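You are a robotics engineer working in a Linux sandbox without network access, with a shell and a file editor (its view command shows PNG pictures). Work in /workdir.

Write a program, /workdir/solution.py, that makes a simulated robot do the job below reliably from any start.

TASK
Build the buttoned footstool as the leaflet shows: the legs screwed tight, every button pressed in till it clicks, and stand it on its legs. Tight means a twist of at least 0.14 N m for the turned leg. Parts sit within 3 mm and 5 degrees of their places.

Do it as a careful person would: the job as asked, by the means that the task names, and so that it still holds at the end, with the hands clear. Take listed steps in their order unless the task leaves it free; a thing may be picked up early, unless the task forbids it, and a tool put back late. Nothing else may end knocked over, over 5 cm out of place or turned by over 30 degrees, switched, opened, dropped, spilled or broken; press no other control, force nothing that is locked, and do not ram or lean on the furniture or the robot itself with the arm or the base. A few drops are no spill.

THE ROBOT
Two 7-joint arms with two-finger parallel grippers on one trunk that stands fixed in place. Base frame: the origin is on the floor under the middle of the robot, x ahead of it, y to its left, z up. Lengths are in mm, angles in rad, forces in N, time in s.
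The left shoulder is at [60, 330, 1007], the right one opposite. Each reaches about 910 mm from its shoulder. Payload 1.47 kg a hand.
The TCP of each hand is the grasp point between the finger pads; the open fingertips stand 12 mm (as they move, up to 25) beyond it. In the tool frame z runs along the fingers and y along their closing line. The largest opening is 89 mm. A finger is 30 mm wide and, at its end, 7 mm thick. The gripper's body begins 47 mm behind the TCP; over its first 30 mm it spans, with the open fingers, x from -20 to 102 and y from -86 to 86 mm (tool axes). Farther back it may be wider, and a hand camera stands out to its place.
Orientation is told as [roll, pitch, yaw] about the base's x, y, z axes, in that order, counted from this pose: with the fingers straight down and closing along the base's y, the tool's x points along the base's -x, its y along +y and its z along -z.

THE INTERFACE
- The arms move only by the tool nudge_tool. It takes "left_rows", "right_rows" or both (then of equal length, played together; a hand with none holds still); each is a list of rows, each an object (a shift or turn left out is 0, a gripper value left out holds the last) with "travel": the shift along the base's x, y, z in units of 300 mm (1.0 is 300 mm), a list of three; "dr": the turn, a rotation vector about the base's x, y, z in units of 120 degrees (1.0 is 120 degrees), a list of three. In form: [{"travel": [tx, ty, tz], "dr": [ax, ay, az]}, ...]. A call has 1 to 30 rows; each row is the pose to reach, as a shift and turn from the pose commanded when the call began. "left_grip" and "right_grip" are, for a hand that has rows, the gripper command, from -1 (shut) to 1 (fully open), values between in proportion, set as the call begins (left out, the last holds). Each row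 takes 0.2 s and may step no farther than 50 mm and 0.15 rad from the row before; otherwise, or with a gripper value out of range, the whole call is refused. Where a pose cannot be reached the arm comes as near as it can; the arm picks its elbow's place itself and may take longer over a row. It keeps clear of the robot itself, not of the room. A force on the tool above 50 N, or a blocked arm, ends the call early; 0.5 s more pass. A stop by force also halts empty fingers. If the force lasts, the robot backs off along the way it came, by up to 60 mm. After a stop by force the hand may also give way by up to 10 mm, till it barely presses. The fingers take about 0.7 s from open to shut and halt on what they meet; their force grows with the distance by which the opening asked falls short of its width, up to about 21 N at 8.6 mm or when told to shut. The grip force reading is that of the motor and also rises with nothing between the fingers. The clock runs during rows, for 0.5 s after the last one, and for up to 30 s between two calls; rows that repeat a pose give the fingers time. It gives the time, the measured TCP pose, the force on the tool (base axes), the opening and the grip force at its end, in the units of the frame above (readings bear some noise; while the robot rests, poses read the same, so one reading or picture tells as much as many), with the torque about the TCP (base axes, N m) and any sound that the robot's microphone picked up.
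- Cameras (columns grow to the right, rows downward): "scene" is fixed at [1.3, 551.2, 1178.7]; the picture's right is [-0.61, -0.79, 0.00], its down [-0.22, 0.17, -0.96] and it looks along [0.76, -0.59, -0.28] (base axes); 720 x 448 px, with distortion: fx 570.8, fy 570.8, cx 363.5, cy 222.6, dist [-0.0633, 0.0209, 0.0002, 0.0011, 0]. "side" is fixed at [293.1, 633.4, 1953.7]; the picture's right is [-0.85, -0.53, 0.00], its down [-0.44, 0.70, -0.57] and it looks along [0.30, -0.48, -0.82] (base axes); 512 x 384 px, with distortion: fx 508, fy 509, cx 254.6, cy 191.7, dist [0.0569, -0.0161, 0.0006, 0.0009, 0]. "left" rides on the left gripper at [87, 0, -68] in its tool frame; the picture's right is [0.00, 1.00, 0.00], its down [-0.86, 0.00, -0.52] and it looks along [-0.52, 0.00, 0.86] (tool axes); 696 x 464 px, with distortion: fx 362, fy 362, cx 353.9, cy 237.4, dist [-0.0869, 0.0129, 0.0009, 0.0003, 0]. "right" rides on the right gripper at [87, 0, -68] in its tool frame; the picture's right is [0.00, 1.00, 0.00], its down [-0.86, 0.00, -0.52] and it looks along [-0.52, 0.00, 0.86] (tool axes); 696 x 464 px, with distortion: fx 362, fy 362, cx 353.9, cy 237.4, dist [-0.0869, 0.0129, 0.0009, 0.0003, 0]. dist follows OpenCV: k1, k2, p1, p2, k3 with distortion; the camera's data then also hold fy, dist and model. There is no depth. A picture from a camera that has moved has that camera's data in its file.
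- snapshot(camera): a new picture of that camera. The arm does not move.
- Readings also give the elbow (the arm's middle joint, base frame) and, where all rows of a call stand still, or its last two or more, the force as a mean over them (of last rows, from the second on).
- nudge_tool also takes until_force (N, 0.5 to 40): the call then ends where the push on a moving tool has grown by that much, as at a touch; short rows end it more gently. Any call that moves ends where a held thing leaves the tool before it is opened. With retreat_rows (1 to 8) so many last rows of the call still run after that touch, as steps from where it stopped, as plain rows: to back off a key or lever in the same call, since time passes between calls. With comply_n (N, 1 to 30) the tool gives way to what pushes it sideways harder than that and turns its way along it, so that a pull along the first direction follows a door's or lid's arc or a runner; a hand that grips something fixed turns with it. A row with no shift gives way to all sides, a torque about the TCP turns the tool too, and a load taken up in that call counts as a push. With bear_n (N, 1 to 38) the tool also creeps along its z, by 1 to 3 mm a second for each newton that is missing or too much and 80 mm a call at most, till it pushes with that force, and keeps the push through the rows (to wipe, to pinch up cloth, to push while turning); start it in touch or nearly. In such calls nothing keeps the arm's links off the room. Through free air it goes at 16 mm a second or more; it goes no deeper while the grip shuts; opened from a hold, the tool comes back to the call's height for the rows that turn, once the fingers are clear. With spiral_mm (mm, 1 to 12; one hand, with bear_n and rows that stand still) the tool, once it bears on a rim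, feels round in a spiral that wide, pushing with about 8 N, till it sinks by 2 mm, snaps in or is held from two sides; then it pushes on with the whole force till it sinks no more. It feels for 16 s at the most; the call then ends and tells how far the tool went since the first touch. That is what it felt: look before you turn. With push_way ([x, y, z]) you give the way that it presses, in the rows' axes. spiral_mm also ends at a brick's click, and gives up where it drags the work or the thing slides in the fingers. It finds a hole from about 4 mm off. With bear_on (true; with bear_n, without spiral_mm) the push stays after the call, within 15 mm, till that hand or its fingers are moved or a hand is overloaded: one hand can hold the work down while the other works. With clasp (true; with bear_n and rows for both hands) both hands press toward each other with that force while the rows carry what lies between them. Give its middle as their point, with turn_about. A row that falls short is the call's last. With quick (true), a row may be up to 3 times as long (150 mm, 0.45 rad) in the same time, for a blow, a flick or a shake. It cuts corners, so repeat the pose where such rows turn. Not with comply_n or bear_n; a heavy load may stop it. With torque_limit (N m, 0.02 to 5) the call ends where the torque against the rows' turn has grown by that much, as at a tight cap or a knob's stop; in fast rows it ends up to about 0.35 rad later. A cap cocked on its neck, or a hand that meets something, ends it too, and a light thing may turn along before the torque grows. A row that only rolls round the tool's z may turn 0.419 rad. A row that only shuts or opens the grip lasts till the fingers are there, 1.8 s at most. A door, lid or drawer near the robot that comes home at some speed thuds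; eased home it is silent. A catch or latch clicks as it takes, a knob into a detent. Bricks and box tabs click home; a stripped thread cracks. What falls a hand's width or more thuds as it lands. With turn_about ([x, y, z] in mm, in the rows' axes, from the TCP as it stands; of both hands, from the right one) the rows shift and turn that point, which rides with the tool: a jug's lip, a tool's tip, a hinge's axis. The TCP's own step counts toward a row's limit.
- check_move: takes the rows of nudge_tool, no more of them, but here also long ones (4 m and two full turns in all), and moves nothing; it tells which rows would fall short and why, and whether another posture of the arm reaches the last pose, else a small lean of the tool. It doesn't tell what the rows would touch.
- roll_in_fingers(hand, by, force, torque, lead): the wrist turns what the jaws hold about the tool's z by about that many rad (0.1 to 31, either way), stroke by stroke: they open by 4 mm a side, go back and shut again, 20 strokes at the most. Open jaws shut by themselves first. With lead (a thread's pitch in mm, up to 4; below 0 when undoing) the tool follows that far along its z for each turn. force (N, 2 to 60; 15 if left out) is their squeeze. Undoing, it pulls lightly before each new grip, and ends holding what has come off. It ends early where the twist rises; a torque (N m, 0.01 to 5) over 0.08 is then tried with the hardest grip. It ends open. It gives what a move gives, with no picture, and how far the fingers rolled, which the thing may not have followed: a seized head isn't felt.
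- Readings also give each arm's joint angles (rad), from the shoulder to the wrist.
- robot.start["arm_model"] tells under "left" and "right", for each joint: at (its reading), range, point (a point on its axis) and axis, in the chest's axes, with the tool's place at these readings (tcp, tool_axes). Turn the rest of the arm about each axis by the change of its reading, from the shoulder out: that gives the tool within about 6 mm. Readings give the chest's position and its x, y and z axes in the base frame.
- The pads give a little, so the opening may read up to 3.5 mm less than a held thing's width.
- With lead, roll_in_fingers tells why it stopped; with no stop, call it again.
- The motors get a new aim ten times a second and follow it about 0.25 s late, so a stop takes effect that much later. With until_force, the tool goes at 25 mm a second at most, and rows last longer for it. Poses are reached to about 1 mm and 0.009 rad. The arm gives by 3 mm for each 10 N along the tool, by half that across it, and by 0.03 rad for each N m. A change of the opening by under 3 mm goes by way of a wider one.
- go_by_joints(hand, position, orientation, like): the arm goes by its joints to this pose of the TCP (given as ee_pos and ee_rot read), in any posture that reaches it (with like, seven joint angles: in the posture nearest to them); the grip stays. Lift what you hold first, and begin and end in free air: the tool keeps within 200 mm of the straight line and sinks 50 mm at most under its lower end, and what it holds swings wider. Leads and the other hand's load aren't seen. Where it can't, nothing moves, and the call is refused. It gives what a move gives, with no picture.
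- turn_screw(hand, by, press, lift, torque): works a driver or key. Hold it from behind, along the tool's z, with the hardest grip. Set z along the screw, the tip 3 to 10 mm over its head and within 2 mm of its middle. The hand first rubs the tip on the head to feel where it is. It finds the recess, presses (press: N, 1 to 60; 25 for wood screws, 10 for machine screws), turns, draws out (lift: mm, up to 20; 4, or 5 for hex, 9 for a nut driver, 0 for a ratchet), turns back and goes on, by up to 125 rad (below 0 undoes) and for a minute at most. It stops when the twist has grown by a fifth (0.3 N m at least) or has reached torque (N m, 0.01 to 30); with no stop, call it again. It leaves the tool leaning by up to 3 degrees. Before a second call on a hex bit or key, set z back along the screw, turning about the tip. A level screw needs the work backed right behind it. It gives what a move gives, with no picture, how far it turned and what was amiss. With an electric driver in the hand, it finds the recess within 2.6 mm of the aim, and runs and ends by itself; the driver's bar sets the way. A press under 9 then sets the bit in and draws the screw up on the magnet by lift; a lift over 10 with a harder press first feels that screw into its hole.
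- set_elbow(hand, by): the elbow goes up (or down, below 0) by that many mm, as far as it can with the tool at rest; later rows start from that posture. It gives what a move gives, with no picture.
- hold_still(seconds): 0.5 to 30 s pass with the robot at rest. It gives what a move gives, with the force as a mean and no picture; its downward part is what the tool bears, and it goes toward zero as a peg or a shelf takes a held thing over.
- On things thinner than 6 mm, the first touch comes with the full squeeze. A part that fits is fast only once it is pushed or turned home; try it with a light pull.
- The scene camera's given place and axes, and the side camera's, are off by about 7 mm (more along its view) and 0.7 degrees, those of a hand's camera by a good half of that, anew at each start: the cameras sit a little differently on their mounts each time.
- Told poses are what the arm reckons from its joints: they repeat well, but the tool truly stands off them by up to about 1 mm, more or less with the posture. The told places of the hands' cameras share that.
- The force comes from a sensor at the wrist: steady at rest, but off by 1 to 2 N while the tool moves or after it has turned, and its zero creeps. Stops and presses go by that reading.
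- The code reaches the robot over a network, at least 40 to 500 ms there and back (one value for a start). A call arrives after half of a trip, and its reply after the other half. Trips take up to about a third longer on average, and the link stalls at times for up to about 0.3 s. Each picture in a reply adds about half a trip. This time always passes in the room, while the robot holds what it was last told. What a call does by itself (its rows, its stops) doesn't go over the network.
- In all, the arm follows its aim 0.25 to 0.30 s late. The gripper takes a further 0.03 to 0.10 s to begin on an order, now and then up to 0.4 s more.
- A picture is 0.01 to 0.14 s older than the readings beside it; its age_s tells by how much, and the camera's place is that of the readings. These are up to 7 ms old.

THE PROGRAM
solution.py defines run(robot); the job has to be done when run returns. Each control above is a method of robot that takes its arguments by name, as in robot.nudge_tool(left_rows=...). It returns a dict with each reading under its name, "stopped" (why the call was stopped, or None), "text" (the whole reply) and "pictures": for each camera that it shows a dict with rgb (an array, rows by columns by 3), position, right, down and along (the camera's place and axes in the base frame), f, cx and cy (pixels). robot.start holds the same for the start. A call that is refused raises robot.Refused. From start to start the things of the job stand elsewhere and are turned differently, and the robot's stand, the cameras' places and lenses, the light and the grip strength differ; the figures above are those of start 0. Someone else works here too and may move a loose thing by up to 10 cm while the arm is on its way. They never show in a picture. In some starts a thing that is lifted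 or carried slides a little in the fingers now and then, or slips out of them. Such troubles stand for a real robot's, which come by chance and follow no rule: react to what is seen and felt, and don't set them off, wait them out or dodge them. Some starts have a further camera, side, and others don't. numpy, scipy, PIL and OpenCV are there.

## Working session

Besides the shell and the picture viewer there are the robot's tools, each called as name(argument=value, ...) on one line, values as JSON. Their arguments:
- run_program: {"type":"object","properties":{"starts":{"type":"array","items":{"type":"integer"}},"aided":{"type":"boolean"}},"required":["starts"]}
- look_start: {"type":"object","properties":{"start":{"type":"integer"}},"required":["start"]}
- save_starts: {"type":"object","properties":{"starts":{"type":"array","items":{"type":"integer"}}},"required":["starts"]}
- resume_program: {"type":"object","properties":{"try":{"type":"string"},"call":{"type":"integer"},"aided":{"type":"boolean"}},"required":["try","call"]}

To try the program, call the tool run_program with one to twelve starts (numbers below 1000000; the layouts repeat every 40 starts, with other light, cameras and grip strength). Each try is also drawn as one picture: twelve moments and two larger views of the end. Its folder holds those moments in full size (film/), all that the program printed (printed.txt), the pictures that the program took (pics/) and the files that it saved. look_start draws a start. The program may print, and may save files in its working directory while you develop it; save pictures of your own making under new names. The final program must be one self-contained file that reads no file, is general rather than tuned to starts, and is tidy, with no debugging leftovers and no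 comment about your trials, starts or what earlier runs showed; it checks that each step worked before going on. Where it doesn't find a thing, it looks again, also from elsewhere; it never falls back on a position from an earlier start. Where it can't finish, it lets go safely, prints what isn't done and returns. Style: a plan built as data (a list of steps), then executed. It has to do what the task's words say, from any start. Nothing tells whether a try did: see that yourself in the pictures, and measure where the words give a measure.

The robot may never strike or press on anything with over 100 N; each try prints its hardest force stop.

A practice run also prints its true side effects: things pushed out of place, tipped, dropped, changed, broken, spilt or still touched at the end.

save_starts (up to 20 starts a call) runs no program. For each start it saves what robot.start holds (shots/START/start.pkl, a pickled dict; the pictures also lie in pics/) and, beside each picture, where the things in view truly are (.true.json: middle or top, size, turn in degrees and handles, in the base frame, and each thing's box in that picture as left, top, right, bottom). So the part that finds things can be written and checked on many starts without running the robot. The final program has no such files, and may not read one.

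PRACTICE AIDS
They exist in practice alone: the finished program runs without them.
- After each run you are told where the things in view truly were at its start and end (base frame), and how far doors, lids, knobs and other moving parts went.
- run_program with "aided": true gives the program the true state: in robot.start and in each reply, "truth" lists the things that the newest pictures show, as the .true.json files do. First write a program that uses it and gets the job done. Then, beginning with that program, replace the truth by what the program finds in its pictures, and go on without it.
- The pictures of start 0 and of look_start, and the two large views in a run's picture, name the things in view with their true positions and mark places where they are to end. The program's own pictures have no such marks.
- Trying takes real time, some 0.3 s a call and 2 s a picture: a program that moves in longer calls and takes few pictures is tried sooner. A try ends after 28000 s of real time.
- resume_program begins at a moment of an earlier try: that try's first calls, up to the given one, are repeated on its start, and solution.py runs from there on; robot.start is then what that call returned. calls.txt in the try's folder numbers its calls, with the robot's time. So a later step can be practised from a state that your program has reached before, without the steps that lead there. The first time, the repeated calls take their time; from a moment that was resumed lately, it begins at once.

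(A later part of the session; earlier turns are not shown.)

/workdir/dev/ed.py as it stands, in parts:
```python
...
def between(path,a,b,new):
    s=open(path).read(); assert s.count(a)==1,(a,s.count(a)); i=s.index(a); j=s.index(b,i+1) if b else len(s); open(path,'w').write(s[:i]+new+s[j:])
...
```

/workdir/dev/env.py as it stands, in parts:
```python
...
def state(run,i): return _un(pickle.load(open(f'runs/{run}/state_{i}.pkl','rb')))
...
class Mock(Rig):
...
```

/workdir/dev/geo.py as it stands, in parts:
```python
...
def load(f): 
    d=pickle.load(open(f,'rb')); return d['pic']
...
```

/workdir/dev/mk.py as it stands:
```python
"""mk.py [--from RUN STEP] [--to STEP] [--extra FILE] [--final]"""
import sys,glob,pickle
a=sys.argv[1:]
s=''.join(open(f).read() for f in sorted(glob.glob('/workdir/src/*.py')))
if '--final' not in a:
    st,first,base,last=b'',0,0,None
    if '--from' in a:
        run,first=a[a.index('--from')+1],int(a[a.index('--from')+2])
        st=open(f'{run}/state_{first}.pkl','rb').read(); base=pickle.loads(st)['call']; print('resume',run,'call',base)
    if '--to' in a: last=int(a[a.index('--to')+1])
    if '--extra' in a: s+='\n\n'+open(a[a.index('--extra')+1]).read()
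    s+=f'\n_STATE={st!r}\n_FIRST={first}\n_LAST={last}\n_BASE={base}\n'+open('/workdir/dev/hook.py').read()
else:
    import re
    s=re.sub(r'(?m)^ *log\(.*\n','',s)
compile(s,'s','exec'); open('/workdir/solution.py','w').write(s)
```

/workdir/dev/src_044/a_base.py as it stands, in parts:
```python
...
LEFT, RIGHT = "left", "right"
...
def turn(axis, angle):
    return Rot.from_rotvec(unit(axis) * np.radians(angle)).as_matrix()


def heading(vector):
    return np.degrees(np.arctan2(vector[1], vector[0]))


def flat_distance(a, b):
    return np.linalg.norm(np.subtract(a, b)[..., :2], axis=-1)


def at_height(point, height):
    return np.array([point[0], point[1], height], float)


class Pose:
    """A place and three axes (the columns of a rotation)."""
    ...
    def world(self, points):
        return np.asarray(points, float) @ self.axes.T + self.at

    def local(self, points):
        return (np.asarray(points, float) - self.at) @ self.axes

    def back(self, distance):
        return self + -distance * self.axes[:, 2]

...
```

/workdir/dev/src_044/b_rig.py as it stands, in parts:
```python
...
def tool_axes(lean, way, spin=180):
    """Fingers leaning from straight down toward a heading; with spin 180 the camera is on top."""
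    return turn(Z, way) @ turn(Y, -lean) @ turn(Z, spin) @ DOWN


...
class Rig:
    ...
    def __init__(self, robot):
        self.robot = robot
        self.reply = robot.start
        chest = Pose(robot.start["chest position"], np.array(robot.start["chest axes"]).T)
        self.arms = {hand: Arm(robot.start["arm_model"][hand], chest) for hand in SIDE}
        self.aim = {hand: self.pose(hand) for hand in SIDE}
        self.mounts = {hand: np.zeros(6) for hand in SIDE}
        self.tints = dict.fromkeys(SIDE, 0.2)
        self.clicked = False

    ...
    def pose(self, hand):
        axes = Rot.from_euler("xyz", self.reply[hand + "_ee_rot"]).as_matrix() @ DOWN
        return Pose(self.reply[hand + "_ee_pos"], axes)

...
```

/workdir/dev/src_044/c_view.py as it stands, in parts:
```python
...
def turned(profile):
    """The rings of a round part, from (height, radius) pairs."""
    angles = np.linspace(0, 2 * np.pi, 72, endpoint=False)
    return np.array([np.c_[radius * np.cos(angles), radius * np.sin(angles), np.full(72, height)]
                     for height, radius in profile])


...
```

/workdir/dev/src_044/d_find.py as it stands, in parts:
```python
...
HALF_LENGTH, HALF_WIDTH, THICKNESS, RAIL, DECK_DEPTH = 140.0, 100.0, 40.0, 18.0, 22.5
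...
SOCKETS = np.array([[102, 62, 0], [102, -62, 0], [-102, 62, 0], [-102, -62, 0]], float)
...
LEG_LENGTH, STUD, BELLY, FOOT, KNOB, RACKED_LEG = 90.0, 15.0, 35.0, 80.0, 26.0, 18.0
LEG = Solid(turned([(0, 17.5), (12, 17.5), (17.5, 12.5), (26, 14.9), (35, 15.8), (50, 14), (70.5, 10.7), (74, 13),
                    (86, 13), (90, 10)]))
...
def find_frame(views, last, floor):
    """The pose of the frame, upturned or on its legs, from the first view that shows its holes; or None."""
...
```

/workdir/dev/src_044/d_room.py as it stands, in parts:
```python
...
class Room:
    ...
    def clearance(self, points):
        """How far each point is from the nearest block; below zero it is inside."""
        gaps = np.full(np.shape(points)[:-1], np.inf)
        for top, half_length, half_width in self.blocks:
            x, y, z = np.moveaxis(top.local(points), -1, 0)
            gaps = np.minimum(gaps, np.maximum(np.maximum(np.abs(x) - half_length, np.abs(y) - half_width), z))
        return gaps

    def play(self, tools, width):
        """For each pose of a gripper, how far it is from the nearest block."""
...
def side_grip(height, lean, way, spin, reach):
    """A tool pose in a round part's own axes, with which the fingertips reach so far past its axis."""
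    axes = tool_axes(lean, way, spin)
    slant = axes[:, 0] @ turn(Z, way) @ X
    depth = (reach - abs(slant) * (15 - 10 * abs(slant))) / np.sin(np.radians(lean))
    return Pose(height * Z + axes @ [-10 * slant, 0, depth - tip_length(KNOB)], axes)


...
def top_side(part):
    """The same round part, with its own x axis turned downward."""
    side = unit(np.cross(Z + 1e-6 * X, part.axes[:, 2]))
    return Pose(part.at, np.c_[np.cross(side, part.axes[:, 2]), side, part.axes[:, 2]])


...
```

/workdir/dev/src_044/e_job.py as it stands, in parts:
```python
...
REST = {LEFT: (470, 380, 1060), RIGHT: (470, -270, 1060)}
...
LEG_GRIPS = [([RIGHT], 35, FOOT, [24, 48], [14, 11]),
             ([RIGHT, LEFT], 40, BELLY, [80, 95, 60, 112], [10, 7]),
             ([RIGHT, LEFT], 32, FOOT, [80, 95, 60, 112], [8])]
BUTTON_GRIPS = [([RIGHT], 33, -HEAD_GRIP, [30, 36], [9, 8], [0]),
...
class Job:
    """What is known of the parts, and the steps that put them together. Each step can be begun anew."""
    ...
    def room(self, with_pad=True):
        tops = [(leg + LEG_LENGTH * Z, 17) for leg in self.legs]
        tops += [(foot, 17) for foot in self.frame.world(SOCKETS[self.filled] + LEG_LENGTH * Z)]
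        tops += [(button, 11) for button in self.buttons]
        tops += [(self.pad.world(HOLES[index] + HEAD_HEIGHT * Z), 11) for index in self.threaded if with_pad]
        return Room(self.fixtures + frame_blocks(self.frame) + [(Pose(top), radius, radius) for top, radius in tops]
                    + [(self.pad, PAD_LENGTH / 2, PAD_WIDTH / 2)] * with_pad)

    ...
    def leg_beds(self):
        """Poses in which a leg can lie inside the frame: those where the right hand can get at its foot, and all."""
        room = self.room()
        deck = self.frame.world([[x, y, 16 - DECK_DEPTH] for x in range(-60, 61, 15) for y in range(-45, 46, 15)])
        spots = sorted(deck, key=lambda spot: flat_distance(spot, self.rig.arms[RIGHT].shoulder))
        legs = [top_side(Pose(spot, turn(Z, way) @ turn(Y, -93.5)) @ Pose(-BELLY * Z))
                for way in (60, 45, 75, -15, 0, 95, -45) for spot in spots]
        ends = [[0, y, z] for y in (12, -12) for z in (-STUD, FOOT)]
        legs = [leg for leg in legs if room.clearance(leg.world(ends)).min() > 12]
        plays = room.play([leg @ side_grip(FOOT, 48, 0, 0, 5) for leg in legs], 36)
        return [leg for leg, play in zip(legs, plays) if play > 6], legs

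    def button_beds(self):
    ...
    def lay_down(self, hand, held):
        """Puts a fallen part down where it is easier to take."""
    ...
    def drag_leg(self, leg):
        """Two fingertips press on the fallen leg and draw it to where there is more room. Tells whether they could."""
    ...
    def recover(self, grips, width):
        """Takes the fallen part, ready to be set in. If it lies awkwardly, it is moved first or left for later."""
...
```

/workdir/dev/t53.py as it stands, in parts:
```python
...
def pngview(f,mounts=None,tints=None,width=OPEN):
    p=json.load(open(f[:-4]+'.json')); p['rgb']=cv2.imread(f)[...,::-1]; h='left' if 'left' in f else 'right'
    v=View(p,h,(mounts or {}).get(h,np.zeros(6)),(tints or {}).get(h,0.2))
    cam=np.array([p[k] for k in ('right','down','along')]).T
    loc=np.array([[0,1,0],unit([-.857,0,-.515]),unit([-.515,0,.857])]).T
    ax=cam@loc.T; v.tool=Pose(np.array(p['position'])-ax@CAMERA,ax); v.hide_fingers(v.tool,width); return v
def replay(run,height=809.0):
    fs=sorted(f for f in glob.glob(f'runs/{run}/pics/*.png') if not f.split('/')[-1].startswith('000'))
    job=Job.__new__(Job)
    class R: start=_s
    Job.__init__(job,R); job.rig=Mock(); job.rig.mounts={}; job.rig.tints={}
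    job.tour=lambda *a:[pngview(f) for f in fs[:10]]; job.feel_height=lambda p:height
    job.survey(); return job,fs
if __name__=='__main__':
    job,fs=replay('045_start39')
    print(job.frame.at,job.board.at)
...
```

```bash
cd /workdir && nproc && ls runs/043_start172/state_* | head -14 | tr '\n' ' '; grep -h "# stray" runs/0{23,24,25,26,27,41}_start*/log.txt | awk 'NR%1==0' | sed 's/  */ /g' | cut -c1-70 | head -70; grep -n "log(" src/e_job.py | head -40
```

```text
2
runs/043_start172/state_1.pkl runs/043_start172/state_10.pkl runs/043_start172/state_11.pkl runs/043_start172/state_12.pkl runs/043_start172/state_13.pkl runs/043_start172/state_14.pkl runs/043_start172/state_15.pkl runs/043_start172/state_16.pkl runs/043_start172/state_17.pkl runs/043_start172/state_18.pkl runs/043_start172/state_19.pkl runs/043_start172/state_2.pkl runs/043_start172/state_20.pkl runs/043_start172/state_21.pkl  # stray [694.86 -51.5 815.82] [-0.15 0.92 -0.36] 0.93
 # stray [722.95 -28.39 802.78] [-0.41 0.91 -0.07] 0.96
 # stray [721.48 -17.14 802.54] [-0.42 0.9 -0.07] 0.96
 # stray [678.03 -72.67 815.17] [-0.1 0.93 -0.35] 0.97
 # stray [676.71 -57.57 805.53] [-0.08 0.99 -0.15] 0.97
 # stray [672.51 -38.77 801.73] [-0.04 1. -0.07] 0.98
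 # stray [689.81 -17.34 801.6 ] [ 0.21 -0.98 -0.07] 0.97
 # stray [664.05 -93.28 824.85] [-0.5 0.86 -0.09] 0.96
 # stray [ 724.49 -158.9 839.9 ] [-0.01 -0.02 1. ] 0.94
 # stray None None 0
 # stray [ 627.41 -148.67 822.95] [-0.31 0.3 0.9 ] 0.87
 # stray [630.66 -99.54 851.14] [-0. -0. 1.] 0.92
 # stray [689.41 -53.48 815.65] [-0.25 0.91 -0.35] 0.94
 # stray [693.48 6.94 802.16] [ 0.1 -0.99 -0.07] 0.97
 # stray [ 612.5 -189.31 784.7 ] [-0.36 -0.93 -0.08] 0.95
 # stray [699.71 3.55 802.31] [ 0.11 -0.99 -0.07] 0.95
 # stray [705.6 -3.53 802.62] [ 0.14 -0.99 -0.07] 0.96
 # stray [696.52 59.57 803.37] [ 0.28 0.96 -0.05] 0.98
 # stray [708.92 32.58 802.87] [-0.52 -0.85 -0.07] 0.95
 # stray [ 678.04 -175.78 810.45] [0.47 0.86 0.2 ] 0.94
 # stray [706.48 -11.57 802.81] [-0.5 -0.86 -0.07] 0.94
 # stray [ 697.98 -222.17 802.1 ] [ 0.02 -1. -0.07] 0.96
 # stray [ 697.94 -221.94 802.11] [ 0.02 -1. -0.07] 0.95
 # stray [ 697.93 -222.07 801.91] [ 0.02 -1. -0.06] 0.94
 # stray [ 743.07 -205.42 839.73] [-0.01 -0.01 1. ] 0.95
 # stray [ 716.92 -156.83 785.46] [ 0.87 0.49 -0.06] 0.98
 # stray [694.56 23.61 803.29] [-0.52 -0.85 -0.07] 0.97
 # stray [724.09 31.4 803.18] [ 0.81 0.59 -0.05] 0.94
 # stray [692.83 15.53 802.65] [-0.76 0.64 -0.06] 0.98
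 # stray [691.76 16.19 802.92] [-0.77 0.64 -0.07] 0.97
 # stray [ 737.05 -177.17 839.89] [-0.01 -0.01 1. ] 0.95
 # stray [ 651.45 -164.24 840.58] [ 0. -0.01 1. ] 0.93
 # stray [ 806.68 -273. 793.54] [ 0.91 -0.31 -0.28] 0.96
 # stray [692.54 -2.09 802.31] [-0.7 0.71 -0.06] 0.94
 # stray [631.43 -52.22 816.25] [-0.11 0.93 -0.36] 0.91
 # stray [648.55 7.24 802.45] [ 0.06 -1. -0.06] 0.95
 # stray [ 704.2 -256.85 803.08] [-0.3 -0.95 -0.06] 0.95
 # stray [ 704.11 -256.66 803.31] [-0.3 -0.95 -0.06] 0.95
 # stray [ 704.12 -257.12 802.78] [-0.3 -0.95 -0.06] 0.94
 # stray [769.5 32. 804.17] [-0.71 0.7 -0.09] 0.96
 # stray [762.15 40.89 803.45] [-0.72 0.69 -0.08] 0.97
 # stray [753.32 47.87 804.02] [-0.71 0.7 -0.08] 0.98
 # stray [ 658.39 -162.95 838.59] [ 0. -0.02 1. ] 0.98
 # stray [ 708.35 -194.13 802.79] [ 0.05 -1. -0.08] 0.95
 # stray None None 0
 # stray None None 0
 # stray None None 0
 # stray None None 0
 # stray None None 0
 # stray None None 0
 # stray None None 0
 # stray None None 0
 # stray None None 0
 # stray [ 735.61 -191.25 811.22] [0.09 0.97 0.21] 0.96
 # stray [707.73 -26.59 802.72] [-0.5 -0.86 -0.07] 0.96
 # stray [ 703.88 -185.4 785.72] [ 1. -0.06 -0.03] 0.79
 # stray [ 717.11 -185.83 783.02] [-0.99 -0.02 0.14] 0.77
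 # stray [ 717.62 -186.4 782.78] [-1. -0.07 0.07] 0.76
 # stray [ 717.2 -186.2 782.94] [-0.99 -0.06 0.12] 0.8
 # stray [ 662.86 -185.44 803.48] [ 0.2 -0.98 -0.08] 0.96
 # stray [719.81 -3.02 803.01] [-0.5 -0.87 -0.07] 0.96
 # stray [763.51 -60.84 804.09] [ 0.1 0.99 -0.07] 0.97
 # stray [724.91 -14.96 803.81] [-0.26 -0.96 -0.07] 0.97
 # stray [ 656.73 -225.09 802.96] [-0.02 -1. -0.08] 0.97
 # stray [712.57 -29.46 803.07] [-0.5 -0.86 -0.07] 0.96
 # stray [ 708.13 -148. 819.6 ] [0.01 0.25 0.97] 0.85
 # stray [ 646.42 -166.49 839.97] [0. 0. 1.] 0.98
 # stray [ 728.79 -187.28 839.02] [-0. -0. 1.] 0.95
 # stray [ 652.3 -225.93 838.83] [ 0. -0. 1.] 1.0
 # stray [ 710.82 -139.62 792.51] [ 0.75 -0.65 0.13] 0.92
136:        log('felt', height, point[2])
223:        log('stock', self.frame.at, self.frame.axes[:, 2], self.pad.at, len(self.legs), len(self.buttons))
259:                    log('reach in', hand, tool.at, tool.axes[:, 2], width, self.room().play([tool], width))
320:                    log('drag', shift)
398:        log('side off', self.frame.world(SOCKETS[index]) - socket, pixel)
406:            log('peck', force, self.frame.local((self.rig.pose(RIGHT) @ self.held).world(-STUD * Z)))
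465:        log('leg', self.frame.local(leg.at), leg.axes[:, 2], share)
587:                log('side', seen.at, seen.at - self.frame.at, np.degrees(self.frame.turn_to(seen)), share)
659:        log('push', hand, spot, excess(spot, out))
677:            log('pad', self.pad.at, heading(ahead), self.pad.world(HEEL), self.pad.axes[:, 2])
692:        log('board touch', rig.pose(LEFT).at - start.at)
727:        log('pad in hand', (tool @ held).local(pad.at), np.degrees((tool @ held).turn_to(pad)))
752:            log('toe', seat.local(self.pad.world(TOE)) - TOE, np.degrees(seat.turn_to(self.pad)))
761:        log('overlap', overlap, seat.local(heel))
776:            log('laid', self.seat().local(self.pad.at), np.degrees(self.seat().turn_to(self.pad)))
804:        log('head', head.at - top, share)
844:            log('eyelet', eyelet - self.seat().world(HOLES[index]), rig.width(RIGHT) - width)
847:            log('peck', ahead, (rig.pose(RIGHT) @ self.held).world(STEM_TIP) - eyelet)
850:                log('in', (rig.pose(RIGHT) @ self.held).world(STEM_TIP) - eyelet)
868:        log('tip', button.world(STEM_TIP) - (tool @ self.held).world(STEM_TIP))
881:            log('loose', head.at - top, share)
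913:            log('pressed', rig.pose(RIGHT).at - touch.at, int(rig.clicked))grep: runs/025_start*/log.txt: No such file or directory
grep: runs/026_start*/log.txt: No such file or directory
```

```bash
cd /workdir && cat > dev/t54.py <<'E'
exec(open('dev/env.py').read())
import io,contextlib
def rest_pose(room,board,xy,w):
    """lowest-COM resting pose in a vertical plane"""
    pts=np.r_[LEG.surface[::11],turned([(-15,4),(-8,4),(-1,4)]).reshape(-1,3)[::6]]
    best=None
    for tilt in np.arange(-26,26.1,2):
        leg=top_side(Pose(xy,turn(Z,w)@turn(Y,90+tilt))@Pose(-37*Z)); P=leg.world(pts); need=-1e9
        for top,hl,hw in room.blocks:
            x,y,z=top.local(P).T; m=(abs(x)<hl)&(abs(y)<hw)
            if m.any(): need=max(need,-z[m].min())
        if best is None or need<best[0]: best=(need,leg+need*Z,tilt)
    return best[1] if abs(best[2])<25 and best[0]<52 else None
def attempt(job):
    job.rig=Mock(); job.taken=None; tr=[]
    def lay2(h,held):
        Job.lay_down(job,h,held); job.next=top_side(job.rig.aim[h].back(6)@held); tr.append('L'+h[0])
        at=job.next.world(37*Z); job.next=rest_pose(job.room(),job.board,at_height(at,job.board.at[2]),heading(job.next.axes[:,2])) or job.next
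    def drag2(leg):
        global log
        def lg(*a):
            if a[0]=='drag':
                job.next=rest_pose(job.room(),job.board,at_height((leg+a[1]).world(37*Z),job.board.at[2]),heading(leg.axes[:,2])) or leg+a[1]; tr.append('D')
        log=lg; return Job.drag_leg(job,leg)
    def stock(): job.stray=job.next
    job.lay_down=lay2; job.drag_leg=drag2; job.take_stock=stock
    try:
        with contextlib.redirect_stdout(io.StringIO()): job.recover(LEG_GRIPS,KNOB)
        return tr,('' if job.taken else 'left')
    except Trouble as e: return tr,str(e)
def mk(run,step):
    job=Job.__new__(Job); job.__dict__.update(state(run,step)['job']); job.rig=Mock()
    job.legs=sorted(job.legs,key=lambda leg: job.board.local(leg) @ [0.3, 1, 0])[:-1]; return job
if __name__=='__main__':
    rng=np.random.default_rng(int(sys.argv[1])); N=int(sys.argv[2]); bad=0; res=[]
    runs=['043_start172','043_start175','043_start178','043_start201']
    n=0
    while n<N:
        job=mk(runs[n%4],9); room=job.room()
        xy=job.board.world([rng.uniform(20,300),rng.uniform(-360,-100),0]); w=rng.uniform(0,360)
        leg=rest_pose(room,job.board,xy,w)
        if leg is None: continue
        n+=1; job.stray=leg; t=time.time(); tr,why=attempt(job)
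        res.append(''.join(tr)+('F' if why else '')+('(%.0fs)'%(time.time()-t) if time.time()-t>10 else ''))
        if why: bad+=1; print('  ',n,leg.world(37*Z).round(),job.board.local(leg.world(37*Z)).round(),leg.axes[:,2],tr,why)
    print(bad,'/',N,*res)
E
(OMP_NUM_THREADS=1 timeout 560 python3 dev/t54.py 1 50 > /tmp/a.txt 2>&1 & OMP_NUM_THREADS=1 timeout 560 python3 dev/t54.py 2 50 > /tmp/b.txt 2>&1; wait); cat /tmp/a.txt /tmp/b.txt
```

```text
0 / 50 Lr  Lr   Lr Lr Lr Lr Lr Lr Lr Lr Lr Lr Lr Lr Lr Lr    Lr   Lr  Lr Lr Lr DLr Lr    Lr  Lr Lr Lr Lr Lr DLr Lr  Lr  Lr Lr Lr
   32 [ 855. -127.  798.] [ 273. -135.   29.] [ 0.26 -0.9  -0.34] ['D', 'D', 'D', 'D'] left
   42 [ 855. -337.  785.] [ 284. -296.   16.] [-0.63 -0.77 -0.07] ['D', 'D', 'D', 'D', 'D'] left
2 / 50 Lr Lr  LrLr Lr  Lr Lr Lr Lr Lr Lr  Lr Lr Lr Lr Lr  Lr Lr Lr Lr DLr Lr Lr  Lr DLr Lr Lr DDDDF Lr Lr Lr  Lr Lr Lr  Lr DDDDDF LrLr   Lr DLr Lr  Lr
```

```bash
cd /workdir && cat > dev/t55.py <<'E'
__name__='x'; exec(open('dev/t54.py').read())
rng=np.random.default_rng(int(sys.argv[1])); N=int(sys.argv[2]); bad=0; res=[]
runs=['043_start172','043_start175','043_start178','043_start201']
n=0
while n<N:
    job=mk(runs[n%4],(9,7,9,4,1)[n%5]); room=job.room()
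    xy=job.board.world([rng.uniform(215,300),rng.uniform(-350,-150),0]); w=rng.uniform(0,360) if n%2 else rng.uniform(-40,40)
    leg=rest_pose(room,job.board,xy,w)
    if leg is None: continue
    n+=1; job.stray=leg; t=time.time(); tr,why=attempt(job)
    res.append((''.join(tr) or '.')+('F' if why else '')+('(%.0fs)'%(time.time()-t) if time.time()-t>15 else ''))
    if why: bad+=1; print('  ',n,len(job.legs),leg.world(37*Z).round(),job.board.local(leg.world(37*Z)).round(),leg.axes[:,2],tr,why,flush=True)
print(bad,'/',N,*res)
E
(OMP_NUM_THREADS=1 timeout 560 python3 dev/t55.py 1 40 > /tmp/a.txt 2>&1 & OMP_NUM_THREADS=1 timeout 560 python3 dev/t55.py 2 40 > /tmp/b.txt 2>&1; wait); cat /tmp/a.txt /tmp/b.txt
```

```text
   3 0 [ 876. -285.  784.] [ 285. -268.   15.] [ 0.99  0.07 -0.1 ] [] left
   10 3 [ 809. -356.  785.] [ 239. -318.   16.] [ 0.98 -0.19 -0.07] [] left
   14 2 [ 795. -259.  793.] [ 220. -222.   24.] [ 0.58 -0.78 -0.24] [] left
   19 2 [ 821. -350.  785.] [ 231. -334.   16.] [ 0.88  0.47 -0.07] [] left
   25 3 [ 852. -234.  785.] [ 291. -265.   15.] [ 0.99  0.12 -0.1 ] ['D', 'D', 'D', 'D', 'D'] left
   27 1 [ 876. -190.  784.] [ 285. -173.   15.] [ 0.97  0.22 -0.1 ] [] left
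   30 3 [ 801. -313.  785.] [ 229. -275.   16.] [-0.41  0.91 -0.07] [] left
   31 0 [ 864. -331.  785.] [ 274. -314.   16.] [ 0.99 -0.14 -0.07] ['D', 'D', 'D', 'D', 'D'] left
   35 3 [ 879. -240.  784.] [ 289. -224.   15.] [ 0.9   0.42 -0.1 ] ['D', 'D', 'D', 'D', 'D'] left
   39 2 [ 865. -341.  785.] [ 274. -324.   16.] [ 0.98 -0.17 -0.07] ['D'] left
10 / 40 Lr . .F Lr LrLr . Lr Lr DLr .F Lr Lr Lr .F Lr Lr Lr Lr .F Lr Lr Lr Lr Lr DDDDDF Lr .F Lr Lr .F DDDDDF . Lr . DDDDDF Lr Lr Lr DF Lr
   15 3 [ 814. -359.  785.] [ 224. -342.   16.] [ 0.96  0.28 -0.07] [] left
   19 2 [ 814. -276.  795.] [ 223. -260.   26.] [ 0.96 -0.02 -0.28] [] left
   27 1 [ 850. -365.  784.] [ 259. -349.   15.] [ 0.88 -0.47 -0.1 ] [] left
   30 3 [ 866. -379.  785.] [ 297. -338.   16.] [ 0.25  0.97 -0.03] ['D', 'D'] left
   33 0 [ 855. -145.  785.] [ 292. -177.   15.] [ 0.91  0.4  -0.1 ] [] left
5 / 40 Lr DLr Lr LrLr LrLr DLr Lr . Lr Lr Lr DLr Lr Lr .F Lr Lr Lr .F DLr DLr Lr DLr Lr Lr . .F Lr Lr DDF Lr Lr .F . Lr Lr Lr . Lr Lr
```

```bash
cd /workdir && cat dev/ed.py && python3 - <<'E'
p='/workdir/src/e_job.py'; s=open(p).read()
def sub(a,b):
    global s
    assert s.count(a)==1,(a,s.count(a)); s=s.replace(a,b)
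sub("""             ([RIGHT, LEFT], 32, FOOT, [80, 95, 60, 112], [8])]""","""             ([RIGHT, LEFT], 32, FOOT, [80, 95, 60, 112], [8]),
             ([RIGHT, LEFT], 40, BELLY, [124, 136], [10, 7])]""")
sub('''        """Poses in which a leg can lie inside the frame: those where the right hand can get at its foot, and all."""''',
    '''        """Poses in which a leg can lie inside the frame: its foot in the right hand's reach, near it, or away."""''')
sub("""        return [leg for leg, play in zip(legs, plays) if play > 6], legs
""","""        reverse = Pose((FOOT - STUD) * Z, turn(X, 180) @ turn(Y, -7))
        return [leg for leg, play in zip(legs, plays) if play > 6], legs, [leg @ reverse + 4 * Z for leg in legs]
""")
open(p,'w').write(s)
E
cat > /tmp/q.py <<'E'
__name__='x'; exec(open('dev/t54.py').read())
job=mk('043_start172',9); a,b,c=job.leg_beds(); print(len(a),len(b)); 
for l in (b[0],c[0]): print(l.world([-STUD*Z,0*Z,BELLY*Z,90*Z]),l.axes[:,2],l.axes[:,0])
E
python3 /tmp/q.py
```

```text
def sub(path, old, new):
    s=open(path).read(); assert s.count(old)==1,(path,old[:60],s.count(old)); open(path,'w').write(s.replace(old,new))
def between(path,a,b,new):
    s=open(path).read(); assert s.count(a)==1,(a,s.count(a)); i=s.index(a); j=s.index(b,i+1) if b else len(s); open(path,'w').write(s[:i]+new+s[j:])
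A,B,C,D,E,F=['/workdir/src/'+n+'.py' for n in 'a_base b_rig c_view d_find e_job f_plan'.split()]
R='/workdir/src/d_room.py'
33 179
[[710.36  53.9  805.83]
 [702.88  40.93 804.91]
 [685.41  10.68 802.78]
 [657.96 -36.87 799.42]] [-0.5  -0.86 -0.06] [ 0.03  0.05 -1.  ]
[[663.07 -28.03 802.21]
 [670.44 -15.26 804.94]
 [687.65  14.55 811.32]
 [714.69  61.38 821.34]] [0.49 0.85 0.18] [ 0.09  0.16 -0.98]
```

```bash
cd /workdir && python3 - <<'E'
exec(open('dev/ed.py').read())
between(E,"    def leg_beds(self):","    def button_beds",'''    def leg_beds(self):
        """Poses in which a leg can lie inside the frame: its foot free for the right hand, toward it, and away."""
        room = self.room()
        deck = self.frame.world([[x, y, 16 - DECK_DEPTH] for x in range(-60, 61, 15) for y in range(-45, 46, 15)])
        spots = sorted(deck, key=lambda spot: flat_distance(spot, self.rig.arms[RIGHT].shoulder))
        ends = [[0, y, z] for y in (12, -12) for z in (-STUD, FOOT)]

        def lying(*ways):
            poses = [top_side(Pose(spot, turn(Z, way) @ turn(Y, -93.5)) @ Pose(-BELLY * Z))
                     for way in ways for spot in spots]
            return [pose for pose in poses if room.clearance(pose.world(ends)).min() > 12]

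        legs = lying(60, 45, 75, -15, 0, 95, -45)
        plays = room.play([leg @ side_grip(FOOT, 48, 0, 0, 5) for leg in legs], 36)
        return [leg for leg, play in zip(legs, plays) if play > 6], legs, lying(-120, -145, -95, -170, 165)

''')
E
(OMP_NUM_THREADS=1 timeout 560 python3 dev/t55.py 1 40 > /tmp/a.txt 2>&1 & OMP_NUM_THREADS=1 timeout 560 python3 dev/t55.py 2 40 > /tmp/b.txt 2>&1; wait); cat /tmp/a.txt /tmp/b.txt
```

```text
   10 3 [ 809. -356.  785.] [ 239. -318.   16.] [ 0.98 -0.19 -0.07] [] left
   19 2 [ 821. -350.  785.] [ 231. -334.   16.] [ 0.88  0.47 -0.07] [] left
   30 3 [ 801. -313.  785.] [ 229. -275.   16.] [-0.41  0.91 -0.07] [] left
3 / 40 Lr . LrLr Lr LrLr . Lr Lr LrLr .F Lr Lr Lr LrLrLl Lr Lr Lr Lr .F Lr Lr Lr Lr Lr LrLl Lr LrLr Lr Lr .F LrLr . Lr . LrLr Lr Lr Lr LrLrLr Lr
   15 3 [ 814. -359.  785.] [ 224. -342.   16.] [ 0.96  0.28 -0.07] [] left
   30 3 [ 866. -379.  785.] [ 297. -338.   16.] [ 0.25  0.97 -0.03] ['D', 'D'] left
2 / 40 Lr DLr Lr LrLr LrLr DLr Lr . Lr Lr Lr DLr Lr Lr .F Lr Lr Lr LrLrLr LrLr LrLl Lr LrLr Lr Lr . LrLr Lr Lr DDF Lr Lr LrLl . Lr Lr Lr . Lr Lr
```

save_starts(starts=[39])

```text
shots/39: start.pkl, pics/000_scene.true.json, pics/000_right.true.json, pics/000_left.true.json, pics/000_side.true.json
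```

```bash
cd /workdir && cat dev/x11.py; cat > /tmp/q.py <<'E'
__name__='x'; exec(open('dev/t53.py').read())
job,fs=replay('045_start39')
views=[pngview(f,job.rig.mounts,job.rig.tints,40 if 'right' in f else 50) for f in fs[-10:]]
job.frame=find_frame(views,Pose([720,25,809],turn(Z,92)),job.board.at[2]); job.legs=[]; job.quarters=2
job.filled=[i for i in range(4) if flat_distance(job.frame.world(SOCKETS[i]),[660,-80,0])>30]
def _en(v):
    if isinstance(v, Pose): return ('POSE', v.at.tolist(), v.axes.tolist())
    if isinstance(v, dict): return {k: _en(x) for k, x in v.items()}
    if isinstance(v, (list, tuple)): return type(v)(_en(x) for x in v)
    return v
s=pickle.load(open('shots/39/start.pkl','rb'))
aim={LEFT:Pose([700,100,950]),RIGHT:Pose(REST[RIGHT],tool_axes(0,0,-150))}
pickle.dump({'call':233,'job':_en({k:v for k,v in job.__dict__.items() if k not in('rig','tour','feel_height')}),'mounts':job.rig.mounts,'tints':job.rig.tints,'aim':_en(aim),'start':{k:s[k] for k in ('arm_model','chest position','chest axes')}},open('runs/045_start39/state_9.pkl','wb'))
E
python3 /tmp/q.py && python3 dev/mk.py --from runs/045_start39 9 --to 11
```

```text
_pick = Job.pick_leg
_done = set()
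def _pick2(job, lean):
    _pick(job, lean); rig = job.rig
    seed = int(job.board.at[0] * 100)
    if 'leg' in _done or len(job.filled) != seed % 4: return
    _done.add('leg')
    rng = np.random.default_rng(seed)
    hand = LEFT if len(job.filled) == 2 else RIGHT
    index = min(set(range(4)) - set(job.filled), key=lambda f: flat_distance(job.frame.world(SOCKETS[f]), rig.arms[hand].shoulder))
    first = rig.aim[RIGHT]; last = Pose(at_height(job.frame.world(SOCKETS[index]), first.at[2]), first.axes)
    s = rng.uniform(0.0, 0.8)
    rig.move(RIGHT, first.toward(last, s), step=25)
    log('FORCED leg drop', s)
    rig.move(RIGHT, first.toward(last, s + 0.2), 40, step=rng.uniform(8, 25))
    raise Trouble("forced drop")
Job.pick_leg = _pick2
_pickb = Job.pick_button
def _pickb2(job, lean):
    rig = job.rig; n = len(job.threaded)
    seed = int(job.board.at[0] * 100)
    if n in _done or n not in (1, 4) or job.stray is not None or len(job.buttons) + n < 7: return _pickb(job, lean)
    _done.add(n)
    follow = rig.follow; got = []
    def spy(paths, *a, **k):
        if job.taken is not None: got.extend(paths[RIGHT]); return False
        return follow(paths, *a, **k)
    rig.follow = spy
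    try: _pickb(job, lean)
    finally: rig.follow = follow
    way = job.button_attitude(job.pad.at)[1]
    axes = job.upright(way); sight = axes @ (job.held.world(STEM_TIP) - CAMERA)
    last = Pose(job.pad.world(PLAIN_CLOTH) + sight * 80 / sight[2] - axes @ job.held.world(STEM_TIP), axes)
    rng = np.random.default_rng(seed + n)
    end = Pose(job.pad.world(HOLES[rng.integers(7)]) + 18 * Z - axes @ job.held.world(STEM_TIP), axes)
    m = int(np.ceil(max(np.linalg.norm(last.at - got[-1].at) / 30, np.linalg.norm(got[-1].turn_to(last)) / 0.13)))
    path = got + [got[-1].toward(last, (i + 1) / m) for i in range(m)] + [last] + [last.toward(end, (i + 1) / 8) for i in range(8)] + [end] * 2
    k = len(path) - int(rng.integers(5, 9)) if n == 1 else int(rng.integers(1, 4))
    rig.follow({RIGHT: path[:k]})
    log('FORCED button drop', k)
    rig.follow({RIGHT: path[k:k + 2]}, {RIGHT: 30})
    raise Trouble("forced drop")
Job.pick_button = _pickb2
frame [719.61  26.04 809.  ] moved [-0.39  1.04  0.  ] [ 0.    0.   -0.03]
resume runs/045_start39 call 233
```

resume_program(try="runs/045_start39", call=232, aided=true)

```text
start 39: the program ran to its end; ended at 881 s after 148 calls; force stops 0; side effects: none; picture: runs/047_start39/film.png
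truly, at the start (base frame, mm): footstool frame middle [732.0, 36.0, 789.0], turned -88.0 degrees; stool pad middle [732.0, 296.0, 799.0], turned 2.0 degrees; turned leg middle [664.0, -252.0, 824.0], turned -88.0 degrees; turned leg middle [661.0, -177.0, 824.0], turned -88.0 degrees; turned leg middle [749.0, -249.0, 824.0], turned -88.0 degrees; turned leg middle [746.0, -174.0, 824.0], turned -88.0 degrees; covered button middle [564.0, 196.0, 794.0], turned -88.0 degrees; covered button middle [566.0, 141.0, 794.0], turned -88.0 degrees; covered button middle [569.0, 85.0, 794.0], turned -88.0 degrees; covered button middle [571.0, 29.0, 794.0], turned -88.0 degrees; covered button middle [573.0, -27.0, 794.0], turned -88.0 degrees; covered button middle [575.0, -83.0, 794.0], turned -88.0 degrees; covered button middle [578.0, -139.0, 794.0], turned -88.0 degrees; grey job board middle [712.0, 35.0, 779.0], turned -88.0 degrees
truly, at the end (base frame, mm): footstool frame middle [720.0, 25.0, 789.0], turned 92.0 degrees; stool pad middle [732.0, 296.0, 799.0], turned 2.0 degrees; turned leg middle [655.0, 125.0, 847.0], turned -58.0 degrees; turned leg middle [785.0, -75.0, 847.0], turned 13.0 degrees; turned leg middle [661.0, -79.0, 847.0], turned -117.0 degrees; turned leg middle [779.0, 129.0, 847.0], turned 91.0 degrees; covered button middle [564.0, 196.0, 794.0], turned -88.0 degrees; covered button middle [566.0, 141.0, 794.0], turned -88.0 degrees; covered button middle [569.0, 85.0, 794.0], turned -88.0 degrees; covered button middle [571.0, 29.0, 794.0], turned -88.0 degrees; covered button middle [573.0, -27.0, 794.0], turned -88.0 degrees; covered button middle [575.0, -83.0, 794.0], turned -88.0 degrees; covered button middle [578.0, -139.0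, 794.0], turned -88.0 degrees; grey job board middle [712.0, 35.0, 779.0], turned -88.0 degrees; leaflet middle [1045.0, 26.0, 893.0], turned -86.0 degrees
The footstool is built and stands on its legs.
```

```bash
cd /workdir && grep -n "#\|!" runs/047_start39/log.txt | grep -v "# frame\|# pad\|TRUE" | cut -c1-190 | head -50
```

```text
1:   # === STEP 9 set the fourth leg in call 233 t 536.5 cpu 1
28:   # stray [ 813.21 -239.98  794.92] [ 0.96  0.05 -0.28] 0.96
29:   # stock [719.81  26.37 809.  ] [0. 0. 1.] [731.08 297.34 816.15] 0 7
30:   # reach in right [ 810.6  -240.11  814.93] [ 0.3   0.02 -0.95] 40 [19.81]
37:   # reach in right [688.03   6.2  821.18] [ 0.25  0.44 -0.86] 36.8 [7.22]
41:      ! stopped in row 21 (right hand): touch
71:   # stray [691.56  12.53 802.83] [ 0.49  0.87 -0.06] 0.98
72:   # stock [719.93  26.47 809.  ] [0. 0. 1.] [731.06 297.59 816.12] 0 7
73:   # reach in left [691.39  12.23 819.31] [-0.12 -0.2  -0.97] 40 [5.73]
80:   # reach in left [718.34  39.64 818.41] [ 0.11  0.2  -0.97] 36.4 [5.9]
81:   # REFUSED go_by_joints was refused: it found no way there; nothing moved
87:      ! stopped in row 21 (left hand): touch
118:   # stray [718.24  40.5  802.63] [-0.55 -0.83 -0.08] 0.98
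119:   # stock [719.91  26.4  809.  ] [0. 0. 1.] [731.19 297.75 815.74] 0 7
120:   # reach in right [690.84  -1.29 815.86] [ 0.4   0.61 -0.69] 35 [2.51]
137:   # side off [ 1.18 -0.11  0.  ] [355.3  135.13]
138:   # in hand [0.58 1.58 0.59] [-0.02 -0.01  1.  ] 1.0
141:      ! stopped in row 7 (right hand): touch
142:   # peck 2.5 [-102.34   61.72   -9.77]
152:   # leg [-101.84   62.05    4.31] [-0.01 -0.    1.  ] 0.93
153:   # === STEP 10 screw the fourth leg tight call 354 t 802.9 cpu 25
157:   # leg [-101.86   62.01    4.34] [-0.01 -0.    1.  ] 0.95
178:      ! fingers rolled: 2.775 | strokes: 4 | stopped: the twist at the wrist rose to the torque asked for
185:   # leg [-101.83   61.96    0.9 ] [0. 0. 1.] 0.94
```

View /workdir/runs/047_start39/film.png

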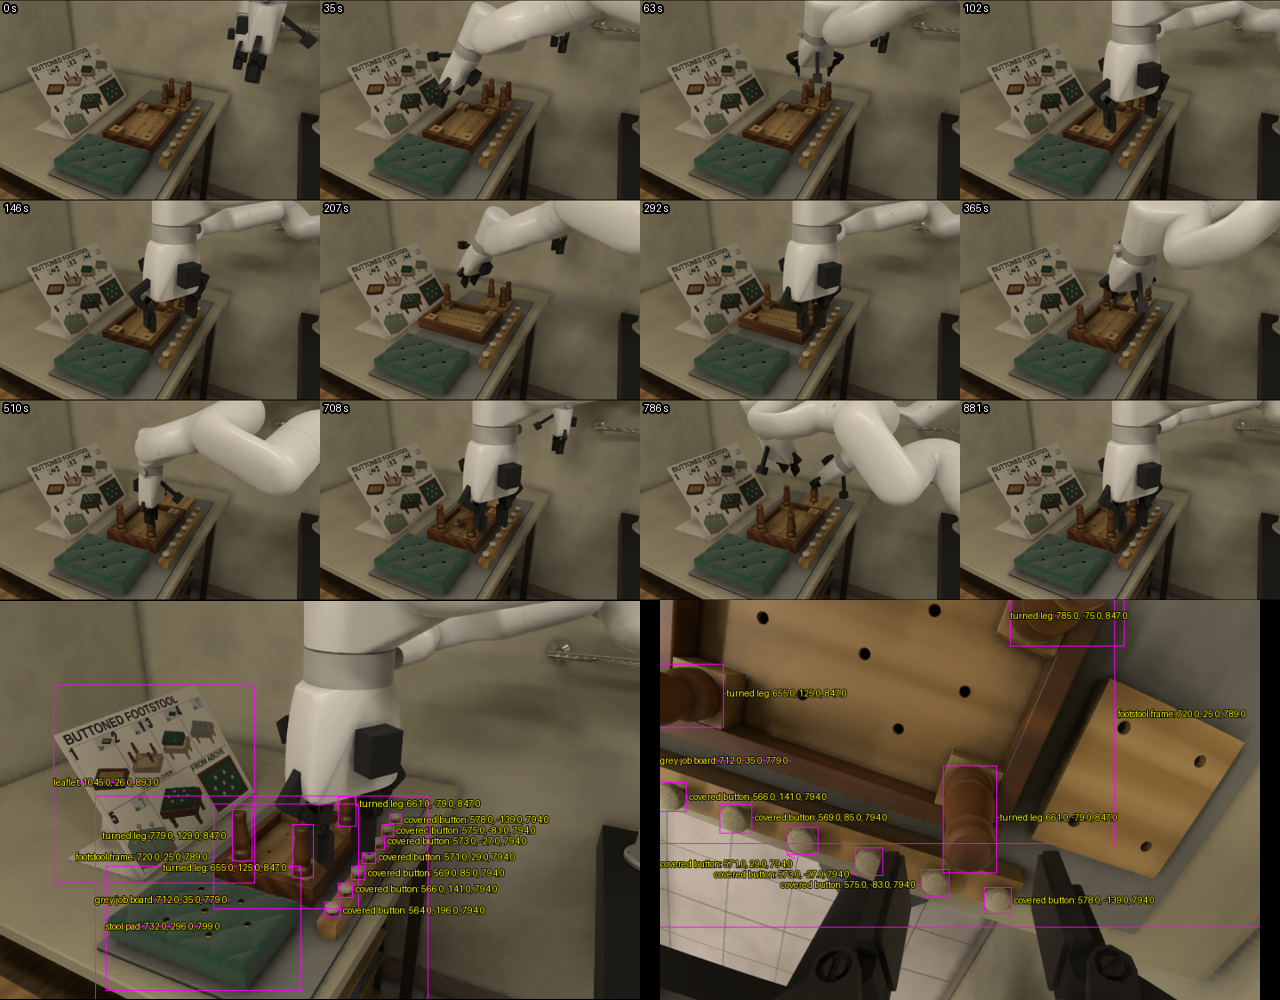

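```bash
cd /workdir && python3 dev/mk.py --final && python3 dev/lint.py; diff dev/sol_044.py solution.py; cp solution.py dev/sol_048.py; cp -r src dev/src_048; ls -d runs/*_start10[0-9][0-9] 2>/dev/null
```

```text
unused def run
1907 lines; >120: 0 max 120
958c958,959
<              ([RIGHT, LEFT], 32, FOOT, [80, 95, 60, 112], [8])]
---
>              ([RIGHT, LEFT], 32, FOOT, [80, 95, 60, 112], [8]),
>              ([RIGHT, LEFT], 40, BELLY, [124, 136], [10, 7])]
1212c1213
<         """Poses in which a leg can lie inside the frame: those where the right hand can get at its foot, and all."""
---
>         """Poses in which a leg can lie inside the frame: its foot free for the right hand, toward it, and away."""
1216,1217d1216
<         legs = [top_side(Pose(spot, turn(Z, way) @ turn(Y, -93.5)) @ Pose(-BELLY * Z))
<                 for way in (60, 45, 75, -15, 0, 95, -45) for spot in spots]
1219c1218,1224
<         legs = [leg for leg in legs if room.clearance(leg.world(ends)).min() > 12]
---
> 
>         def lying(*ways):
>             poses = [top_side(Pose(spot, turn(Z, way) @ turn(Y, -93.5)) @ Pose(-BELLY * Z))
>                      for way in ways for spot in spots]
>             return [pose for pose in poses if room.clearance(pose.world(ends)).min() > 12]
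> 
>         legs = lying(60, 45, 75, -15, 0, 95, -45)
1221c1226
<         return [leg for leg, play in zip(legs, plays) if play > 6], legs
---
>         return [leg for leg, play in zip(legs, plays) if play > 6], legs, lying(-120, -145, -95, -170, 165)
```

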